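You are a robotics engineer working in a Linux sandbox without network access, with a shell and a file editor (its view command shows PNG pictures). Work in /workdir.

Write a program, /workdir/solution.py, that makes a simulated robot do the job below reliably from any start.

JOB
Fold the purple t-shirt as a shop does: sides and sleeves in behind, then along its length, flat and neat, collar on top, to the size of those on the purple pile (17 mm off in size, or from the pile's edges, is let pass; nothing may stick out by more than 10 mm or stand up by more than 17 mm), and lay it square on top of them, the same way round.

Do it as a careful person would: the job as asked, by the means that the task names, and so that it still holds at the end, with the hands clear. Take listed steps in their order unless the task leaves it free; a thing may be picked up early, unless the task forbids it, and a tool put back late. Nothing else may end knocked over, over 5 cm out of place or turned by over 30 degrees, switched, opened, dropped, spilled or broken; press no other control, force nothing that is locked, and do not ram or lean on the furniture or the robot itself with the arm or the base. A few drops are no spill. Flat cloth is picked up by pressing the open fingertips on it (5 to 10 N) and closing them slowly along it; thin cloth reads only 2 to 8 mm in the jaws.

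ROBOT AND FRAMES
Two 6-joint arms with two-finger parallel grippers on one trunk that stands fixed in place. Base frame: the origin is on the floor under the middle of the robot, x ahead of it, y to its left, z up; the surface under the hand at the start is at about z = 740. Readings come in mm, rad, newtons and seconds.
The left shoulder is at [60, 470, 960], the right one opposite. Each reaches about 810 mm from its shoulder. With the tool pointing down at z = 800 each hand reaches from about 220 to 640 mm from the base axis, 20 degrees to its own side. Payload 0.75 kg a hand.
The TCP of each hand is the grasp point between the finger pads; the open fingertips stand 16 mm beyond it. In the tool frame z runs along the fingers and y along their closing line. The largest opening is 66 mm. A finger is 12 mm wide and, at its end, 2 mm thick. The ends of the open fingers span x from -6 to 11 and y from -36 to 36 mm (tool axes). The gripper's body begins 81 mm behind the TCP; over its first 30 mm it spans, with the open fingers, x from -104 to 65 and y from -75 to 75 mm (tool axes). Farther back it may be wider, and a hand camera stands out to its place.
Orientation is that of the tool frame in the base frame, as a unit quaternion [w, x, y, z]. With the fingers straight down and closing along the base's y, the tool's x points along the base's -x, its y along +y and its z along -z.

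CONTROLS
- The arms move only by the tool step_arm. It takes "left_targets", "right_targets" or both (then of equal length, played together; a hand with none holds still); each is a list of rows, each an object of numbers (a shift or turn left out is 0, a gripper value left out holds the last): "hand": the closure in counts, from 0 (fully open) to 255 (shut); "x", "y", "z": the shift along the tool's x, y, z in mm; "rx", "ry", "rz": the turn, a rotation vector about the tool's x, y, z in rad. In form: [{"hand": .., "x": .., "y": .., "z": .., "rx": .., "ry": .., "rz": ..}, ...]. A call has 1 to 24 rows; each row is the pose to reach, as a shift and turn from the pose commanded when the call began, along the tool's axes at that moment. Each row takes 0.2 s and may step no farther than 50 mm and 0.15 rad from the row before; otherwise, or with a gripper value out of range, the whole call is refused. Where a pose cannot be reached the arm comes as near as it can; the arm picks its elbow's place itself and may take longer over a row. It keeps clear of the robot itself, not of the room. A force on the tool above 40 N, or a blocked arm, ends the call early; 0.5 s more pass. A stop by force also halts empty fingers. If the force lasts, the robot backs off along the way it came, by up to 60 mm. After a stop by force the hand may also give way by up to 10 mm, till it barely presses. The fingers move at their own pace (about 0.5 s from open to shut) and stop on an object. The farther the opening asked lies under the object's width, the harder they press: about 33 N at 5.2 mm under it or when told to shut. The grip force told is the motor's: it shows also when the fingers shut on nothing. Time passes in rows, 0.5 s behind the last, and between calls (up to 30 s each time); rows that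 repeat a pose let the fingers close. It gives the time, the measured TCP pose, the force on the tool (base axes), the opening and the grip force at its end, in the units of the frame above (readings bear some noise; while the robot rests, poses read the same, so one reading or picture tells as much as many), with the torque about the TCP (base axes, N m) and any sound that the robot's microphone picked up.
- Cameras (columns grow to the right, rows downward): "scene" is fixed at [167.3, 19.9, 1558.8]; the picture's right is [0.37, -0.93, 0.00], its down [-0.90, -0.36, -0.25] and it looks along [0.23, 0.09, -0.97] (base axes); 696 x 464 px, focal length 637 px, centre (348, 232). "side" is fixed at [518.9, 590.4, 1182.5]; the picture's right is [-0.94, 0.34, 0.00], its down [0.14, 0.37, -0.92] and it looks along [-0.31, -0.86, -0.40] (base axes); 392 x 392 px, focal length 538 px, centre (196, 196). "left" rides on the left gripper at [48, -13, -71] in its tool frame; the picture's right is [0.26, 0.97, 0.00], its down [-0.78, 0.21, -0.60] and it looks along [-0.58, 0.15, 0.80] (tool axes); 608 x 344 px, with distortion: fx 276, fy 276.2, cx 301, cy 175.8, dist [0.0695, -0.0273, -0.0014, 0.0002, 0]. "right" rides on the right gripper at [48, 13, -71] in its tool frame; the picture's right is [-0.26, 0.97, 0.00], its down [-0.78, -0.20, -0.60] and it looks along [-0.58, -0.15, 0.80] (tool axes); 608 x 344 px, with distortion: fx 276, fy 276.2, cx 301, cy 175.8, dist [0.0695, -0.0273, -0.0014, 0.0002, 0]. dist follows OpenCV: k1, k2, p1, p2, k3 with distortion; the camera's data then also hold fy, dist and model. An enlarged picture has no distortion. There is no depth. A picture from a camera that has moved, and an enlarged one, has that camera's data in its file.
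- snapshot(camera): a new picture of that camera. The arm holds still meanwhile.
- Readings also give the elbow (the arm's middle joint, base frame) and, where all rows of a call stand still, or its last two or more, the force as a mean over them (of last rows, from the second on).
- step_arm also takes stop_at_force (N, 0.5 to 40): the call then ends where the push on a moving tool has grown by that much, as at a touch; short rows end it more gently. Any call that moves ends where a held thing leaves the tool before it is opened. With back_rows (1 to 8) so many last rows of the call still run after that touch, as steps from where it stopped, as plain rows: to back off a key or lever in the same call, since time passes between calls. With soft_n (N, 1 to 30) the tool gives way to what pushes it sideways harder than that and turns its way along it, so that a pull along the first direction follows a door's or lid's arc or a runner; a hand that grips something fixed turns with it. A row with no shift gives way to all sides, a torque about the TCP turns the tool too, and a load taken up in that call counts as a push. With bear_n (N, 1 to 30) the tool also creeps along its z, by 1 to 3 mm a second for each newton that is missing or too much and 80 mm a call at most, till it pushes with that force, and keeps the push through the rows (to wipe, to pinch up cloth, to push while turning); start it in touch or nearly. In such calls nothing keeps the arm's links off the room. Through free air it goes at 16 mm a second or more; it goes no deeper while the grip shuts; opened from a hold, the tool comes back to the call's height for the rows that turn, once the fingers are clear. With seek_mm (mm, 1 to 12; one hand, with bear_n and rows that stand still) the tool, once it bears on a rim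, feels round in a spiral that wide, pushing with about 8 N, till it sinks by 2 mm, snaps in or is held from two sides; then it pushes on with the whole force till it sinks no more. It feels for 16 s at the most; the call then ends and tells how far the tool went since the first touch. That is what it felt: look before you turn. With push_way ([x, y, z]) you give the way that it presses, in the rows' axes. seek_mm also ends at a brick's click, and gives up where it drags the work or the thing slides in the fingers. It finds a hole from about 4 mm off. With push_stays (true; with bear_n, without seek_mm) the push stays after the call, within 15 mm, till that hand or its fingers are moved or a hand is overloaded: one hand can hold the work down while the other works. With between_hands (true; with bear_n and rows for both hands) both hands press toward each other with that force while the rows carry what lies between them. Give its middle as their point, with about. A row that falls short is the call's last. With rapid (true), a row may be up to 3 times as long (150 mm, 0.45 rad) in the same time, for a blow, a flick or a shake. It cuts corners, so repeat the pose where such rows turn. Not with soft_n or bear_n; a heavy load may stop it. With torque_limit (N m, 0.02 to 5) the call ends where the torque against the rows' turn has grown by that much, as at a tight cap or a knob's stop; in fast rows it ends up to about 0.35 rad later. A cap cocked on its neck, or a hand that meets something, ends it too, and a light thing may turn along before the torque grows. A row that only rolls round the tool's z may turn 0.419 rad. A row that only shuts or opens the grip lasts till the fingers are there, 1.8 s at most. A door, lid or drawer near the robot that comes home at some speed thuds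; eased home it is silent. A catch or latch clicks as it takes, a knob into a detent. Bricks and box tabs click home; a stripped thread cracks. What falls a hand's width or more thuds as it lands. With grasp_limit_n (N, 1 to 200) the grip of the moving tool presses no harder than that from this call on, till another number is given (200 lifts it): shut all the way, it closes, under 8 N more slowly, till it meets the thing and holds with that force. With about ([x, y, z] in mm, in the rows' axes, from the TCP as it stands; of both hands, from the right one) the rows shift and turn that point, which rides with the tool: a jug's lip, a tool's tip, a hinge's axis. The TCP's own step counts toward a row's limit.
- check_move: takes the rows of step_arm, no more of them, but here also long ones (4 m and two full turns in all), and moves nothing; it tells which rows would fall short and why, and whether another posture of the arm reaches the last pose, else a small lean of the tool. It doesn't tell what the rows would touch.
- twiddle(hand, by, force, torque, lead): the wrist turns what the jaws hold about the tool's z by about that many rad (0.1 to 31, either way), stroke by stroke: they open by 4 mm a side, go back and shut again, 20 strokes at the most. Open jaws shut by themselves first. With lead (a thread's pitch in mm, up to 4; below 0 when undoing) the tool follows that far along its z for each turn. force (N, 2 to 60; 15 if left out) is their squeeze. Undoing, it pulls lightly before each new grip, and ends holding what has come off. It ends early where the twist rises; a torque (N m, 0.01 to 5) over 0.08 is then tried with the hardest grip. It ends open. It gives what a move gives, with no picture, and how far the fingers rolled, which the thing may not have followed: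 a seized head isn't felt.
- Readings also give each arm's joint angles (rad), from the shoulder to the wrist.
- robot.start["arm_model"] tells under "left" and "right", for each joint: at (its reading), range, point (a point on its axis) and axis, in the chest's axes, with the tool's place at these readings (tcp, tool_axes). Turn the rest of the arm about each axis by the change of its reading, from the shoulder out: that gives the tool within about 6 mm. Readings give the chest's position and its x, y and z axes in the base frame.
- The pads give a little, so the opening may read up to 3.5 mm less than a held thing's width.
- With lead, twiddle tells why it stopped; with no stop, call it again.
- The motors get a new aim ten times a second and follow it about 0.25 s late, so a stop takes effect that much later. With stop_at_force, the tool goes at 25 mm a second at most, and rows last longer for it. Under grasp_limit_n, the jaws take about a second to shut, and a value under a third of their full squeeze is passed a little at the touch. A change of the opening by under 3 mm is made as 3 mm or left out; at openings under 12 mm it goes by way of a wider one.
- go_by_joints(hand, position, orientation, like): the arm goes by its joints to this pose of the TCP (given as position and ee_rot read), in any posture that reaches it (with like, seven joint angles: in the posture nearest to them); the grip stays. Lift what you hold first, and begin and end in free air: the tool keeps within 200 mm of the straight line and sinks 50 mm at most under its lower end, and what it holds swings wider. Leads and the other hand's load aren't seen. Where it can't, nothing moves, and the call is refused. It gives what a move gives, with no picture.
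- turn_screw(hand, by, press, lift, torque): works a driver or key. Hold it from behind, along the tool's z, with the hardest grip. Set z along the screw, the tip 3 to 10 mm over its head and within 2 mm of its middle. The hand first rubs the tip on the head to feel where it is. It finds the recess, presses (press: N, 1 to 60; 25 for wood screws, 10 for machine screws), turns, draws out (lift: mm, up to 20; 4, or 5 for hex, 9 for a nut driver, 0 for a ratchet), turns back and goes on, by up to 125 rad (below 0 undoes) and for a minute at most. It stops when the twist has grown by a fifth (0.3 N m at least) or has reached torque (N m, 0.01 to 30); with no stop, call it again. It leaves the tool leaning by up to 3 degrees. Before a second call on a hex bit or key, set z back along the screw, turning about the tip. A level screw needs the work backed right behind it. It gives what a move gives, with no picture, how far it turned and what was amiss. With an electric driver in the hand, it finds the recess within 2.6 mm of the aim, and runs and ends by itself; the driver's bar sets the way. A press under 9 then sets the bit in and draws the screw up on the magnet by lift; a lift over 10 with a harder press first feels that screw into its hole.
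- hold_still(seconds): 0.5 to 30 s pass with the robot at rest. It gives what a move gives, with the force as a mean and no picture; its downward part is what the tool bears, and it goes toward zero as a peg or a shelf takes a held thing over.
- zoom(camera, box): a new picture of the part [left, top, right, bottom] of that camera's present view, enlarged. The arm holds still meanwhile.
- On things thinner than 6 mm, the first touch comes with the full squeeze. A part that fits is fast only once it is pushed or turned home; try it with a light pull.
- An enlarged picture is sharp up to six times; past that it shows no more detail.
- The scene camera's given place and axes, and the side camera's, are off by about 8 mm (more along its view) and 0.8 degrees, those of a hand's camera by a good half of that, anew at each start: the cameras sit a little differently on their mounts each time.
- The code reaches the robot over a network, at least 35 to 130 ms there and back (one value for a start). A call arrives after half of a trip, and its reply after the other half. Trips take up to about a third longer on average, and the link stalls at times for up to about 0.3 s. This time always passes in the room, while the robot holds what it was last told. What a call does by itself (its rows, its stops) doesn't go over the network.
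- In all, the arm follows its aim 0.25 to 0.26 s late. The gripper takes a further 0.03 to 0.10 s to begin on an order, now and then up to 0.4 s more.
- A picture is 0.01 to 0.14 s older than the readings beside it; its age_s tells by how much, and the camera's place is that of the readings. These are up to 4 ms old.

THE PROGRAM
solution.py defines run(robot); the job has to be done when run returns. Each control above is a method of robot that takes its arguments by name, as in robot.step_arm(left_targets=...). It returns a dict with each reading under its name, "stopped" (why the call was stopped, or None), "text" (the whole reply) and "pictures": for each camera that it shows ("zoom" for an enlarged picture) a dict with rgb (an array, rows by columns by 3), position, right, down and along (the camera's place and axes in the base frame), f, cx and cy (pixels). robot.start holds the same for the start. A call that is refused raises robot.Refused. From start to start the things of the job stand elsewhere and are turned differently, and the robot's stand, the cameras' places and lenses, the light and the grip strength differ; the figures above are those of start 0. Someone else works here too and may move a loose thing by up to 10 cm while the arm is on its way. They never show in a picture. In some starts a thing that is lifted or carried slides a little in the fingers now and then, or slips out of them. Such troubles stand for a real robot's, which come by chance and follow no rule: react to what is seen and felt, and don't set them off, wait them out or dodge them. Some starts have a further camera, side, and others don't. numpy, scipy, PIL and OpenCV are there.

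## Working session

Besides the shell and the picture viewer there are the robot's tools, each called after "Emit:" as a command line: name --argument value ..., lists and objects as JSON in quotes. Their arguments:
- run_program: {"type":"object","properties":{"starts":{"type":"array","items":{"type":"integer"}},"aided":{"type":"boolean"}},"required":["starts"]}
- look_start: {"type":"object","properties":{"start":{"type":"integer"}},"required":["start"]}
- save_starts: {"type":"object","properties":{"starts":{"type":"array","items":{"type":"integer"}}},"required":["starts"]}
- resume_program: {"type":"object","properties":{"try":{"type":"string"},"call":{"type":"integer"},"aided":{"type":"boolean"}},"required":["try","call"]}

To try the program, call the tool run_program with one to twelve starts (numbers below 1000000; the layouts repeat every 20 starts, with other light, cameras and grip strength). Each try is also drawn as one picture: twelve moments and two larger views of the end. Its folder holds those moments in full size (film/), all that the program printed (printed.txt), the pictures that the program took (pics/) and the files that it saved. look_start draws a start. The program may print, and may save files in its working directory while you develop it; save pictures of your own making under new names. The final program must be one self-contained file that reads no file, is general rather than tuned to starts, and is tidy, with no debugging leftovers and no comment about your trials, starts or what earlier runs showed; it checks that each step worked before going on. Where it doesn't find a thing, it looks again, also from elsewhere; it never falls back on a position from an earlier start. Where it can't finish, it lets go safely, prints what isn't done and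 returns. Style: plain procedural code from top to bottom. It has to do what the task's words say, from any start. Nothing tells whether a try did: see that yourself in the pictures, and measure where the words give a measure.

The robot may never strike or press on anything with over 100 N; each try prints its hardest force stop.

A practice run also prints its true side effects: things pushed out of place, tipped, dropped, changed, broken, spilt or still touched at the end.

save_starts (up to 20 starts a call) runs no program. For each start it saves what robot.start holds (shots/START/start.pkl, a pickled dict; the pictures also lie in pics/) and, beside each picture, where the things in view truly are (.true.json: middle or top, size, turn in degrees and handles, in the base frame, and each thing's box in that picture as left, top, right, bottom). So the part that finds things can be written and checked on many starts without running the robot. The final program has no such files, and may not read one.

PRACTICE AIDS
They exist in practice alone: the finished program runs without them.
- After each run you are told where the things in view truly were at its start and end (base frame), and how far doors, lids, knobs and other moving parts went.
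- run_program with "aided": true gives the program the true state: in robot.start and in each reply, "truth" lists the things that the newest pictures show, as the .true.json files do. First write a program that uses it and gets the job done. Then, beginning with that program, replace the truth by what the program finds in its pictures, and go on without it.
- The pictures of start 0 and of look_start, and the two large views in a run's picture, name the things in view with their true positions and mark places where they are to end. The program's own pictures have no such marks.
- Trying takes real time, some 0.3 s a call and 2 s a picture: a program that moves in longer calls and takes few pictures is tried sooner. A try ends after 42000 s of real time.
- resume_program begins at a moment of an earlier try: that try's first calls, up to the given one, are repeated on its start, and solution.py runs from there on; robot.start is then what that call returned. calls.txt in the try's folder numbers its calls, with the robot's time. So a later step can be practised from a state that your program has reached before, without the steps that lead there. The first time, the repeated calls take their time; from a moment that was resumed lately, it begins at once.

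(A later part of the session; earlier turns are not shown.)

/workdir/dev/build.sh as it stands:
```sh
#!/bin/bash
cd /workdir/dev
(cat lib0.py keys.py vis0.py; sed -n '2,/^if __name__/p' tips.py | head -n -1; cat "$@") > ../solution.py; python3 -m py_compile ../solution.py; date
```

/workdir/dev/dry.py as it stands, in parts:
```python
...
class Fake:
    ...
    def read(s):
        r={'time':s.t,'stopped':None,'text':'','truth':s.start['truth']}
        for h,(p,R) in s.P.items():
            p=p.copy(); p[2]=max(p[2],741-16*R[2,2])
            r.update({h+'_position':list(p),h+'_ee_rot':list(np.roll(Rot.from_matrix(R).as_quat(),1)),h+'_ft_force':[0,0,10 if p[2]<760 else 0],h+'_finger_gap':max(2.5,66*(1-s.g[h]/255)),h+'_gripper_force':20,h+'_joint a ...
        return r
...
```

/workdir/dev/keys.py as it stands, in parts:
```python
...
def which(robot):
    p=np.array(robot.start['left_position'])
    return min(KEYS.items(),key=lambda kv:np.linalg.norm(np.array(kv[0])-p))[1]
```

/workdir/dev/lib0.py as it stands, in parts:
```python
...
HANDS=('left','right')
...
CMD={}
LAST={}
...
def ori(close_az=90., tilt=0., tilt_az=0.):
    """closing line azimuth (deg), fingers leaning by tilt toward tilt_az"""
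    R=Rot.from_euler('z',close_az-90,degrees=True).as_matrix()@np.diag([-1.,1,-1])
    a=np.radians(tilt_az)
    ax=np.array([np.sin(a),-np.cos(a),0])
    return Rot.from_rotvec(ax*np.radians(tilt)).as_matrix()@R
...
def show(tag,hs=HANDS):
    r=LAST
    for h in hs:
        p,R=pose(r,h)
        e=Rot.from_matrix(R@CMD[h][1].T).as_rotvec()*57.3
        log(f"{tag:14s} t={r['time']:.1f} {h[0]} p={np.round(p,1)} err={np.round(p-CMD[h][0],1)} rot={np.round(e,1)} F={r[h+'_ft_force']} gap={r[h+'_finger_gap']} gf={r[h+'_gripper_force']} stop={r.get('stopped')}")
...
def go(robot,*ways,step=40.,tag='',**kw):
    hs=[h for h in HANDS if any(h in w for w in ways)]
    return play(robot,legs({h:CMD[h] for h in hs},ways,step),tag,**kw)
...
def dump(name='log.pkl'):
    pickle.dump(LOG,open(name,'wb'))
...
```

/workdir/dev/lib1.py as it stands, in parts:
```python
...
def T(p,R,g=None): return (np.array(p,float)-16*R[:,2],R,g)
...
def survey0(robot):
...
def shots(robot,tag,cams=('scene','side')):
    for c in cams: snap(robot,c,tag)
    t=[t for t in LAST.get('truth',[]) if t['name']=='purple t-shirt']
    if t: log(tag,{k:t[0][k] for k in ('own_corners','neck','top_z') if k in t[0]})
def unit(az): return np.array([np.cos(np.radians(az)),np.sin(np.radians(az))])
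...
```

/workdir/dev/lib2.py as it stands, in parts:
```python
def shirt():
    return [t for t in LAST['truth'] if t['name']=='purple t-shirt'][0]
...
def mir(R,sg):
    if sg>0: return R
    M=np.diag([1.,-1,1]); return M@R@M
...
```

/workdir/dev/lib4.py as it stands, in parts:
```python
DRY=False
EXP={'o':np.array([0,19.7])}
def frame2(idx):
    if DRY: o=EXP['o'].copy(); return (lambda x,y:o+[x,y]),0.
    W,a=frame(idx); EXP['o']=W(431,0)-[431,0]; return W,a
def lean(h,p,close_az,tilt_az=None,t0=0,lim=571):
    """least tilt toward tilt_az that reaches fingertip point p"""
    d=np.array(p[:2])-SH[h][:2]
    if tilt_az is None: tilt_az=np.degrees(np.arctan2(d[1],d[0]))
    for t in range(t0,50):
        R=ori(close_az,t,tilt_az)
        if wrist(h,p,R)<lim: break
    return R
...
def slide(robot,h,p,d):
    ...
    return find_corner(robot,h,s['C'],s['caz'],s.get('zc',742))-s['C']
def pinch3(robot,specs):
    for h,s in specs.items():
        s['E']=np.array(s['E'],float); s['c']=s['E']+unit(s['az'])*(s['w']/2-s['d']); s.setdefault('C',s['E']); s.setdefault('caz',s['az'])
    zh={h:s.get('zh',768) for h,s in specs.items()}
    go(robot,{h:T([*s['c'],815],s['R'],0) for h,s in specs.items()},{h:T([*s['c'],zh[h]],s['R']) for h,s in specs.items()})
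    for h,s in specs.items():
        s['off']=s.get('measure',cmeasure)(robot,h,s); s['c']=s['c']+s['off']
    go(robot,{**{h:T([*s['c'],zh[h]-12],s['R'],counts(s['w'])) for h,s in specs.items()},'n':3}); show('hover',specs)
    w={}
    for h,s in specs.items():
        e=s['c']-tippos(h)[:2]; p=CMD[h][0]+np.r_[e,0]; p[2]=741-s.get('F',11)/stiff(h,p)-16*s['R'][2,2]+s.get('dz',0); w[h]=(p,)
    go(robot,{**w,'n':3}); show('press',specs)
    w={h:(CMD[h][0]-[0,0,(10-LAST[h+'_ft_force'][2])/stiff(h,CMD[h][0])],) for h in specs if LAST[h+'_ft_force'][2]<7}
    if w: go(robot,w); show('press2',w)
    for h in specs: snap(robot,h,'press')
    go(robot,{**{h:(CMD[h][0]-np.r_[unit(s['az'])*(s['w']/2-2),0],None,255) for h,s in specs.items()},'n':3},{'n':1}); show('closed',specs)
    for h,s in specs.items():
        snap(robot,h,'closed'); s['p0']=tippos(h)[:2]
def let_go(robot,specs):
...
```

```bash
cd /workdir/dev; python3 - <<'E'
s=open('lib4.py').read()
s=s.replace("""    go(robot,{**{h:(CMD[h][0]-np.r_[unit(s['az'])*(s['w']/2-2),0],None,255) for h,s in specs.items()},'n':3},{'n':1}); show('closed',specs)
""","""    w={h:(CMD[h][0]-np.r_[unit(s['az'])*s.get('keep',1)*(s['w']/2-2),0],None,255) for h,s in specs.items()}
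    if pat=='ramp': go(robot,{**w,'n':3},{'n':1})
    else:
        for h in specs: CMD[h][2]=255
        if pat=='limit': go(robot,{**w,'n':4},{'n':2},grasp_limit_n=30)
        else: go(robot,{**w,'n':2},{'n':2})
    show('closed',specs)
""").replace("def pinch3(robot,specs):","def pinch3(robot,specs,pat='ramp'):")
open('lib4.py','w').write(s)
E
cat > e8.py <<'E'
def trial(robot,sg,az,e,d,pat,keep,tilt):
    own,cross=HANDS if sg>0 else HANDS[::-1]; M=np.array([1,sg])
    W,ang=frame2((0,1,2,3,4)); dl=np.array([234,(85-3*tilt)*sg])-W(200,166.5*sg)
    if sg*dl[1]<-8 or dl[0]>8:
        u=dl/np.linalg.norm(dl); slide(robot,cross,W(435,0)+u*135,dl); go(robot,{'left':([330,200,860],ori()),'right':([330,-200,860],ori())}); shots(robot,'slid',('scene',)); W,ang=frame2((0,1,2,3,4))
    a=sg*ang; oc=shirt()['own_corners']; C=W(200,166.5*sg) if DRY else np.array(oc[1 if sg>0 else 0][:2])
    hem=dict(C=C,E=C+unit(ang)*e,az=sg*(az+a),caz=sg*(135+a),d=d,w=d+10,R=mir(ori(az+a,tilt,az+a+180),sg),keep=keep)
    S=W(546,252*sg) if DRY else np.array(oc[2 if sg>0 else 3][:2])
    sl=dict(E=S,az=sg*(75+a),d=14,w=24,keep=keep); sl['R']=mir(lean('left',[*(S*M),730],75+a,a-15),sg)
    sp={cross:hem,own:sl}; pinch3(robot,sp,pat); g=lambda:' '.join(f"{LAST[h+'_finger_gap']}/{LAST[h+'_gripper_force']:.0f}" for h in sp); o=g()
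    dl=np.array([0,sg*145.]); hq=hem['p0']+dl; hq[1]=sg*min(sg*hq[1],222); dl=hq-hem['p0']
    Rq=mir(lean('right',[*(hq*M),750],92,86),sg)
    go(robot,{h:T([*s['p0'],752],s['R']) for h,s in sp.items()},{cross:T([*hq,752],Rq),own:T([*(sl['p0']+dl),752],sl['R'])},step=28); show('dragged'); shots(robot,'dragged',('scene',cross))
    print(sg,(az,e,d,pat,keep,tilt),o,'->',g()); EXP['o']=EXP['o']+dl
    for s in sp.values(): s['dir']=np.array([0,sg*0.3]); s['out']=0
    let_go(robot,sp); go(robot,{'left':([330,200,860],ori()),'right':([330,-200,860],ori())}); shots(robot,'after',('scene',))
def run(robot):
    v=which(robot); survey0(robot); shots(robot,'start',('scene',))
    P={0:(135,0,22,'ramp',1,0),1:(135,0,28,'limit',0,0),2:(118,0,26,'ramp',1,0),3:(118,0,26,'limit',0,0),4:(100,14,20,'ramp',0,0),5:(100,14,26,'limit',1,0),6:(90,22,20,'limit',0,0),7:(90,22,26,'jump',0,0),
       8:(125,-3,22,'limit',0.5,0),9:(118,-4,22,'jump',0,0),10:(118,0,22,'ramp',1,5),11:(110,8,24,'jump',0.5,0)}[v]
    try:
        trial(robot,-1,*P); trial(robot,1,*P)
    finally: dump()
E
./build.sh lib1.py lib2.py lib3.py lib4.py e8.py; timeout 500 python3 dry.py 1 10 6
```

```text
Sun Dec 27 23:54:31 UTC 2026
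start 1
  call 13 trial left to [ 240. -222.  752.] err 0 jmargin 0.09 wrist 578 q6 0.41 clear -5
-1 (135, 0, 28, 'limit', 0, 0) 2.5/20 2.5/20 -> 2.5/20 2.5/20
  call 14 trial>let_go left to [ 240. -222.  817.] err 0 jmargin 0.09 wrist 572 q6 0.42 clear -5
  call 25 trial right to [240. 222. 752.] err 0 jmargin 0.09 wrist 578 q6 0.41 clear -5
1 (135, 0, 28, 'limit', 0, 0) 2.5/20 2.5/20 -> 2.5/20 2.5/20
  call 26 trial>let_go right to [240. 222. 817.] err 0 jmargin 0.09 wrist 572 q6 0.42 clear -5
 time 44 calls 27
start 10
  call 11 trial>pinch3 left to [237. -65. 729.] err 0 jmargin 0.13 wrist 577 q6 1.29 clear -10
  call 12 trial>pinch3 left to [243. -52. 729.] err 0 jmargin 0.14 wrist 573 q6 1.24 clear -8
-1 (118, 0, 22, 'ramp', 1, 5) 2.5/20 2.5/20 -> 2.5/20 2.5/20
  call 23 trial>pinch3 right to [237.  65. 729.] err 0 jmargin 0.13 wrist 577 q6 1.29 clear -10
  call 24 trial>pinch3 right to [243.  52. 729.] err 0 jmargin 0.14 wrist 573 q6 1.24 clear -8
1 (118, 0, 22, 'ramp', 1, 5) 2.5/20 2.5/20 -> 2.5/20 2.5/20
 time 43 calls 27
start 6
  call 9 trial>pinch3 left to [256. -80. 768.] err 0 jmargin 0.15 wrist 588 q6 0.97 clear 16
  call 10 trial>pinch3 left to [256. -80. 756.] err 0 jmargin 0.13 wrist 584 q6 1.32 clear 16
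  call 11 trial>pinch3 left to [256. -80. 728.] err 0 jmargin 0.08 wrist 584 q6 1.27 clear 16
  call 12 trial>pinch3 left to [256. -80. 728.] err 0 jmargin 0.08 wrist 584 q6 1.27 clear 16
  call 13 trial left to [ 256. -222.  752.] err 0 jmargin 0.09 wrist 584 q6 0.36 clear 11
-1 (90, 22, 20, 'limit', 0, 0) 2.5/20 2.5/20 -> 2.5/20 2.5/20
  call 21 trial>pinch3 right to [256.  80. 768.] err 0 jmargin 0.15 wrist 588 q6 0.97 clear 16
  call 22 trial>pinch3 right to [256.  80. 756.] err 0 jmargin 0.13 wrist 584 q6 1.32 clear 16
  call 23 trial>pinch3 right to [256.  80. 728.] err 0 jmargin 0.08 wrist 584 q6 1.27 clear 16
  call 24 trial>pinch3 right to [256.  80. 728.] err 0 jmargin 0.08 wrist 584 q6 1.27 clear 16
  call 25 trial right to [256. 222. 752.] err 0 jmargin 0.09 wrist 584 q6 0.36 clear 11
1 (90, 22, 20, 'limit', 0, 0) 2.5/20 2.5/20 -> 2.5/20 2.5/20
 time 44 calls 27
```

Emit:
run_program --starts '[0,1,2,3,4,5,6,7,8,9,10,11]' --aided true

```text
start 0: the program ran to its end; ended at 52 s after 65 calls; force stops 0; side effects: none; picture: runs/010_start0/film.png
truly, at the start (base frame, mm): purple t-shirt middle [431.0, 20.0, 742.0], its own corners (two of the hem, then the upper outer ends) [[200.0, -147.0, 742.0], [200.0, 186.0, 742.0], [546.0, 272.0, 743.0], [546.0, -232.0, 743.0]], the middle of its top edge [634.0, 20.0, 742.0], 100% lying open; folded purple t-shirt middle [380.0, 494.0, 771.0], turned -59.0 degrees; folded purple t-shirt middle [392.0, 489.0, 750.0], turned -62.0 degrees
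truly, at the end (base frame, mm): purple t-shirt middle [421.0, 24.0, 742.0], its own corners (two of the hem, then the upper outer ends) [[166.0, -85.0, 751.0], [233.0, 224.0, 749.0], [585.0, 243.0, 741.0], [482.0, -239.0, 742.0]], the middle of its top edge [619.0, -18.0, 742.0], 100% lying open; folded purple t-shirt middle [380.0, 494.0, 771.0], turned -59.0 degrees; folded purple t-shirt middle [392.0, 489.0, 750.0], turned -62.0 degrees
-1 (135, 0, 22, 'ramp', 1, 0) 2.4/6 2.0/33 -> 2.4/5 2.0/33
1 (135, 0, 22, 'ramp', 1, 0) 3.1/6 0.0/11 -> 3.1/6 0.0/12

start 1: the program ran to its end; ended at 52 s after 64 calls; force stops 0; side effects: none; picture: runs/010_start1/film.png
truly, at the start (base frame, mm): purple t-shirt middle [431.0, 20.0, 742.0], its own corners (two of the hem, then the upper outer ends) [[200.0, -147.0, 742.0], [200.0, 186.0, 742.0], [546.0, 272.0, 743.0], [546.0, -232.0, 743.0]], the middle of its top edge [634.0, 20.0, 742.0], 100% lying open; folded purple t-shirt middle [449.0, 488.0, 771.0], turned -88.0 degrees; folded purple t-shirt middle [460.0, 482.0, 750.0], turned -90.0 degrees
truly, at the end (base frame, mm): purple t-shirt middle [472.0, 97.0, 742.0], its own corners (two of the hem, then the upper outer ends) [[273.0, -92.0, 753.0], [227.0, 224.0, 743.0], [552.0, 357.0, 742.0], [616.0, -129.0, 741.0]], the middle of its top edge [671.0, 125.0, 742.0], 100% lying open; folded purple t-shirt middle [449.0, 488.0, 771.0], turned -88.0 degrees; folded purple t-shirt middle [460.0, 482.0, 750.0], turned -90.0 degrees; confetti tube middle [570.0, -474.0, 845.0], turned -95.0 degrees
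-1 (135, 0, 28, 'limit', 0, 0) 2.3/25 2.1/25 -> 2.1/25 2.1/25
1 (135, 0, 28, 'limit', 0, 0) 2.6/24 2.1/25 -> 2.6/25 1.8/25

start 2: the program ran to its end; ended at 49 s after 63 calls; force stops 0; side effects: none; picture: runs/010_start2/film.png
truly, at the start (base frame, mm): purple t-shirt middle [431.0, 20.0, 742.0], its own corners (two of the hem, then the upper outer ends) [[200.0, -147.0, 742.0], [200.0, 186.0, 742.0], [546.0, 272.0, 743.0], [546.0, -232.0, 743.0]], the middle of its top edge [634.0, 20.0, 742.0], 100% lying open
truly, at the end (base frame, mm): purple t-shirt middle [484.0, 100.0, 742.0], its own corners (two of the hem, then the upper outer ends) [[273.0, -77.0, 746.0], [250.0, 236.0, 750.0], [574.0, 356.0, 745.0], [616.0, -138.0, 741.0]], the middle of its top edge [684.0, 118.0, 742.0], 100% lying open; folded purple t-shirt middle [455.0, 488.0, 771.0], turned -69.0 degrees; folded purple t-shirt middle [468.0, 486.0, 750.0], turned -71.0 degrees
-1 (118, 0, 26, 'ramp', 1, 0) 1.8/33 0.0/2 -> 1.8/33 0.0/0
1 (118, 0, 26, 'ramp', 1, 0) 2.2/33 1.8/19 -> 1.8/33 1.8/19

start 3: the program ran to its end; ended at 50 s after 63 calls; force stops 0; side effects: none; picture: runs/010_start3/film.png
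truly, at the start (base frame, mm): purple t-shirt middle [431.0, 20.0, 742.0], its own corners (two of the hem, then the upper outer ends) [[200.0, -147.0, 742.0], [200.0, 186.0, 742.0], [546.0, 272.0, 743.0], [546.0, -232.0, 743.0]], the middle of its top edge [634.0, 20.0, 742.0], 100% lying open; folded purple t-shirt middle [357.0, 418.0, 771.0], turned -108.0 degrees; confetti tube middle [570.0, -474.0, 845.0], turned -95.0 degrees; folded purple t-shirt middle [363.0, 409.0, 750.0], turned -111.0 degrees
truly, at the end (base frame, mm): purple t-shirt middle [472.0, 96.0, 742.0], its own corners (two of the hem, then the upper outer ends) [[247.0, -67.0, 747.0], [251.0, 250.0, 750.0], [582.0, 344.0, 745.0], [584.0, -149.0, 742.0]], the middle of its top edge [673.0, 98.0, 742.0], 100% lying open; folded purple t-shirt middle [357.0, 418.0, 771.0], turned -108.0 degrees; folded purple t-shirt middle [363.0, 409.0, 750.0], turned -111.0 degrees; confetti tube middle [570.0, -474.0, 845.0], turned -95.0 degrees; confetti tube middle [575.0, -557.0, 845.0], turned -88.0 degrees
-1 (118, 0, 26, 'limit', 0, 0) 2.1/23 1.6/22 -> 1.8/23 1.6/23
1 (118, 0, 26, 'limit', 0, 0) 2.8/23 1.6/22 -> 2.5/23 1.6/23

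start 4: the program ran to its end; ended at 62 s after 63 calls; force stops 0; side effects: none; picture: runs/010_start4/film.png
truly, at the start (base frame, mm): purple t-shirt middle [431.0, 20.0, 742.0], its own corners (two of the hem, then the upper outer ends) [[200.0, -147.0, 742.0], [200.0, 186.0, 742.0], [546.0, 272.0, 743.0], [546.0, -232.0, 743.0]], the middle of its top edge [634.0, 20.0, 742.0], 100% lying open; confetti tube middle [570.0, -474.0, 845.0], turned -95.0 degrees; folded purple t-shirt middle [319.0, 380.0, 771.0], turned -68.0 degrees; folded purple t-shirt middle [332.0, 377.0, 750.0], turned -70.0 degrees; bubble tub middle [568.0, -467.0, 1172.0], turned -89.0 degrees; confetti tube middle [575.0, -557.0, 845.0], turned -88.0 degrees
truly, at the end (base frame, mm): purple t-shirt middle [443.0, 37.0, 742.0], its own corners (two of the hem, then the upper outer ends) [[188.0, -87.0, 742.0], [250.0, 226.0, 751.0], [589.0, 263.0, 744.0], [517.0, -225.0, 743.0]], the middle of its top edge [641.0, 6.0, 742.0], 100% lying open; folded purple t-shirt middle [319.0, 380.0, 771.0], turned -68.0 degrees; folded purple t-shirt middle [332.0, 377.0, 750.0], turned -70.0 degrees; confetti tube middle [570.0, -474.0, 845.0], turned -95.0 degrees; confetti tube middle [575.0, -557.0, 845.0], turned -88.0 degrees
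-1 (100, 14, 20, 'ramp', 0, 0) 0.0/1 1.7/21 -> 0.0/0 1.7/21
1 (100, 14, 20, 'ramp', 0, 0) 7.5/3 2.4/18 -> 2.0/21 2.0/17

start 5: the program ran to its end; ended at 51 s after 63 calls; force stops 0; side effects: none; picture: runs/010_start5/film.png
truly, at the start (base frame, mm): purple t-shirt middle [431.0, 20.0, 742.0], its own corners (two of the hem, then the upper outer ends) [[200.0, -147.0, 742.0], [200.0, 186.0, 742.0], [546.0, 272.0, 743.0], [546.0, -232.0, 743.0]], the middle of its top edge [634.0, 20.0, 742.0], 100% lying open; folded purple t-shirt middle [416.0, 475.0, 771.0], turned -118.0 degrees; folded purple t-shirt middle [420.0, 468.0, 750.0], turned -121.0 degrees
truly, at the end (base frame, mm): purple t-shirt middle [478.0, 94.0, 742.0], its own corners (two of the hem, then the upper outer ends) [[283.0, -98.0, 749.0], [229.0, 207.0, 754.0], [548.0, 357.0, 741.0], [628.0, -129.0, 743.0]], the middle of its top edge [676.0, 128.0, 742.0], 100% lying open; folded purple t-shirt middle [416.0, 475.0, 771.0], turned -118.0 degrees; folded purple t-shirt middle [420.0, 468.0, 750.0], turned -121.0 degrees; confetti tube middle [570.0, -474.0, 845.0], turned -95.0 degrees; confetti tube middle [575.0, -557.0, 845.0], turned -88.0 degrees
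-1 (100, 14, 26, 'limit', 1, 0) 2.2/31 2.1/31 -> 2.1/31 2.1/31
1 (100, 14, 26, 'limit', 1, 0) 2.2/31 1.4/31 -> 2.2/31 1.4/31

start 6: the program ran to its end; ended at 53 s after 64 calls; force stops 0; side effects: none; picture: runs/010_start6/film.png
truly, at the start (base frame, mm): purple t-shirt middle [431.0, 20.0, 742.0], its own corners (two of the hem, then the upper outer ends) [[200.0, -147.0, 742.0], [200.0, 186.0, 742.0], [546.0, 272.0, 743.0], [546.0, -232.0, 743.0]], the middle of its top edge [634.0, 20.0, 742.0], 100% lying open; folded purple t-shirt middle [321.0, 401.0, 771.0], turned -94.0 degrees; folded purple t-shirt middle [331.0, 388.0, 750.0], turned -97.0 degrees; confetti tube middle [570.0, -474.0, 845.0], turned -95.0 degrees
truly, at the end (base frame, mm): purple t-shirt middle [462.0, -22.0, 742.0], its own corners (two of the hem, then the upper outer ends) [[231.0, -186.0, 742.0], [233.0, 146.0, 742.0], [579.0, 228.0, 742.0], [571.0, -269.0, 743.0]], the middle of its top edge [664.0, -25.0, 742.0], 100% lying open; folded purple t-shirt middle [321.0, 401.0, 771.0], turned -94.0 degrees; folded purple t-shirt middle [331.0, 388.0, 750.0], turned -97.0 degrees; confetti tube middle [570.0, -474.0, 845.0], turned -95.0 degrees; confetti tube middle [575.0, -557.0, 845.0], turned -88.0 degrees
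-1 (90, 22, 20, 'limit', 0, 0) 0.0/20 2.1/26 -> 0.0/20 2.1/26
1 (90, 22, 20, 'limit', 0, 0) 0.0/18 0.0/20 -> 0.0/19 0.0/20

start 7: the program ran to its end; ended at 46 s after 64 calls; force stops 0; side effects: none; picture: runs/010_start7/film.png
truly, at the start (base frame, mm): purple t-shirt middle [431.0, 20.0, 742.0], its own corners (two of the hem, then the upper outer ends) [[200.0, -147.0, 742.0], [200.0, 186.0, 742.0], [546.0, 272.0, 743.0], [546.0, -232.0, 743.0]], the middle of its top edge [634.0, 20.0, 742.0], 100% lying open; confetti tube middle [570.0, -474.0, 845.0], turned -95.0 degrees; folded purple t-shirt middle [378.0, 486.0, 771.0], turned -71.0 degrees
truly, at the end (base frame, mm): purple t-shirt middle [455.0, -64.0, 742.0], its own corners (two of the hem, then the upper outer ends) [[236.0, -230.0, 744.0], [227.0, 94.0, 742.0], [546.0, 192.0, 742.0], [577.0, -301.0, 744.0]], the middle of its top edge [655.0, -52.0, 742.0], 100% lying open; confetti tube middle [570.0, -474.0, 845.0], turned -95.0 degrees
-1 (90, 22, 26, 'jump', 0, 0) 2.9/33 1.8/33 -> 2.9/33 1.8/34
1 (90, 22, 26, 'jump', 0, 0) 0.0/24 0.0/26 -> 0.0/24 0.0/26

start 8: the program ran to its end; ended at 50 s after 64 calls; force stops 0; side effects: none; picture: runs/010_start8/film.png
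truly, at the start (base frame, mm): purple t-shirt middle [431.0, 20.0, 742.0], its own corners (two of the hem, then the upper outer ends) [[200.0, -147.0, 742.0], [200.0, 186.0, 742.0], [546.0, 272.0, 743.0], [546.0, -232.0, 743.0]], the middle of its top edge [634.0, 20.0, 742.0], 100% lying open; folded purple t-shirt middle [398.0, 431.0, 771.0], turned -93.0 degrees; folded purple t-shirt middle [408.0, 419.0, 750.0], turned -96.0 degrees
truly, at the end (base frame, mm): purple t-shirt middle [473.0, 94.0, 742.0], its own corners (two of the hem, then the upper outer ends) [[275.0, -98.0, 750.0], [229.0, 212.0, 750.0], [550.0, 357.0, 744.0], [620.0, -132.0, 742.0]], the middle of its top edge [672.0, 124.0, 742.0], 100% lying open; folded purple t-shirt middle [398.0, 431.0, 771.0], turned -93.0 degrees; folded purple t-shirt middle [408.0, 419.0, 750.0], turned -96.0 degrees; confetti tube middle [570.0, -474.0, 845.0], turned -95.0 degrees; confetti tube middle [575.0, -557.0, 845.0], turned -88.0 degrees
-1 (125, -3, 22, 'limit', 0.5, 0) 1.9/33 1.9/32 -> 1.5/33 1.9/32
1 (125, -3, 22, 'limit', 0.5, 0) 1.9/33 1.5/33 -> 1.5/33 1.5/33

start 9: the program ran to its end; ended at 56 s after 65 calls; force stops 0; side effects: none; picture: runs/010_start9/film.png
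truly, at the start (base frame, mm): purple t-shirt middle [431.0, 20.0, 742.0], its own corners (two of the hem, then the upper outer ends) [[200.0, -147.0, 742.0], [200.0, 186.0, 742.0], [546.0, 272.0, 743.0], [546.0, -232.0, 743.0]], the middle of its top edge [634.0, 20.0, 742.0], 100% lying open; folded purple t-shirt middle [361.0, 522.0, 771.0], turned -75.0 degrees; folded purple t-shirt middle [374.0, 524.0, 750.0], turned -77.0 degrees; confetti tube middle [570.0, -474.0, 845.0], turned -95.0 degrees
truly, at the end (base frame, mm): purple t-shirt middle [478.0, -56.0, 742.0], its own corners (two of the hem, then the upper outer ends) [[278.0, -244.0, 747.0], [228.0, 80.0, 742.0], [563.0, 208.0, 742.0], [617.0, -286.0, 741.0]], the middle of its top edge [677.0, -34.0, 742.0], 100% lying open; folded purple t-shirt middle [361.0, 522.0, 771.0], turned -75.0 degrees; folded purple t-shirt middle [374.0, 524.0, 750.0], turned -77.0 degrees; confetti tube middle [570.0, -474.0, 845.0], turned -95.0 degrees
-1 (118, -4, 22, 'jump', 0, 0) 1.7/21 2.2/21 -> 1.4/21 2.2/22
1 (118, -4, 22, 'jump', 0, 0) 0.0/16 0.0/17 -> 0.0/16 0.0/17

start 10: the program ran to its end; ended at 52 s after 63 calls; force stops 0; side effects: none; picture: runs/010_start10/film.png
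truly, at the start (base frame, mm): purple t-shirt middle [431.0, 20.0, 742.0], its own corners (two of the hem, then the upper outer ends) [[200.0, -147.0, 742.0], [200.0, 186.0, 742.0], [546.0, 272.0, 743.0], [546.0, -232.0, 743.0]], the middle of its top edge [634.0, 20.0, 742.0], 100% lying open; folded purple t-shirt middle [385.0, 513.0, 771.0], turned -82.0 degrees; folded purple t-shirt middle [399.0, 512.0, 750.0], turned -85.0 degrees; bubble tub middle [568.0, -467.0, 1172.0], turned -89.0 degrees
truly, at the end (base frame, mm): purple t-shirt middle [460.0, 55.0, 742.0], its own corners (two of the hem, then the upper outer ends) [[223.0, -93.0, 742.0], [249.0, 225.0, 750.0], [584.0, 291.0, 744.0], [556.0, -197.0, 742.0]], the middle of its top edge [660.0, 43.0, 742.0], 100% lying open; folded purple t-shirt middle [385.0, 513.0, 771.0], turned -82.0 degrees; folded purple t-shirt middle [399.0, 512.0, 750.0], turned -85.0 degrees; confetti tube middle [570.0, -474.0, 845.0], turned -95.0 degrees; confetti tube middle [575.0, -557.0, 845.0], turned -88.0 degrees
STOPPED  stopped in row 9 (left hand): the held thing left the tool; the commanded pose is now the measured one
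-1 (118, 0, 22, 'ramp', 1, 5) 1.5/33 2.0/29 -> 0.0/25 1.9/29
1 (118, 0, 22, 'ramp', 1, 5) 3.1/6 1.9/33 -> 2.9/5 1.9/33

start 11: the program ran to its end; ended at 48 s after 63 calls; force stops 0; side effects: none; picture: runs/010_start11/film.png
truly, at the start (base frame, mm): purple t-shirt middle [431.0, 20.0, 742.0], its own corners (two of the hem, then the upper outer ends) [[200.0, -147.0, 742.0], [200.0, 186.0, 742.0], [546.0, 272.0, 743.0], [546.0, -232.0, 743.0]], the middle of its top edge [634.0, 20.0, 742.0], 100% lying open; folded purple t-shirt middle [330.0, 419.0, 771.0], turned -59.0 degrees; folded purple t-shirt middle [342.0, 414.0, 750.0], turned -61.0 degrees; confetti tube middle [570.0, -474.0, 845.0], turned -95.0 degrees
truly, at the end (base frame, mm): purple t-shirt middle [476.0, 95.0, 742.0], its own corners (two of the hem, then the upper outer ends) [[260.0, -76.0, 747.0], [249.0, 228.0, 756.0], [572.0, 350.0, 741.0], [605.0, -147.0, 743.0]], the middle of its top edge [677.0, 109.0, 742.0], 100% lying open; folded purple t-shirt middle [330.0, 419.0, 771.0], turned -59.0 degrees; folded purple t-shirt middle [342.0, 414.0, 750.0], turned -61.0 degrees
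-1 (110, 8, 24, 'jump', 0.5, 0) 2.4/33 1.7/33 -> 2.0/33 0.0/26
1 (110, 8, 24, 'jump', 0.5, 0) 2.4/33 1.4/33 -> 2.4/33 1.4/33
```

```bash
cd /workdir; ls dev runs; wc -l dev/*.py
```

```text
dev:
build.sh
cal1.py
dry.py
e1.py
e2.py
e3.py
e4.py
e5.py
e6.py
e7.py
e8.py
keys.py
lib0.py
lib1.py
lib2.py
lib3.py
lib4.py
look.py
mont.py
out.txt
tips.py
v.py
vis0.py

runs:
002_start1
003_start1
004_start1
004_start14
004_start17
004_start2
005_start0
005_start1
005_start10
005_start15
005_start16
005_start17
005_start3
005_start4
005_start5
005_start6
005_start7
005_start9
006_start0
006_start1
006_start10
006_start15
006_start16
006_start6
006_start7
006_start9
007_start0
007_start1
007_start10
007_start15
007_start16
007_start17
007_start3
007_start4
007_start5
007_start6
007_start7
007_start9
008_start0
008_start1
008_start10
008_start16
008_start3
008_start6
008_start7
008_start9
009_start0
009_start6
010_start0
010_start1
010_start10
010_start11
010_start2
010_start3
010_start4
010_start5
010_start6
010_start7
010_start8
010_start9
   41 dev/cal1.py
   55 dev/dry.py
   19 dev/e1.py
   24 dev/e2.py
   22 dev/e3.py
   10 dev/e4.py
   67 dev/e5.py
   38 dev/e6.py
   20 dev/e7.py
   23 dev/e8.py
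    4 dev/keys.py
   79 dev/lib0.py
   82 dev/lib1.py
   67 dev/lib2.py
   53 dev/lib3.py
   87 dev/lib4.py
   17 dev/look.py
   17 dev/mont.py
   32 dev/tips.py
   18 dev/v.py
   34 dev/vis0.py
  809 total
```

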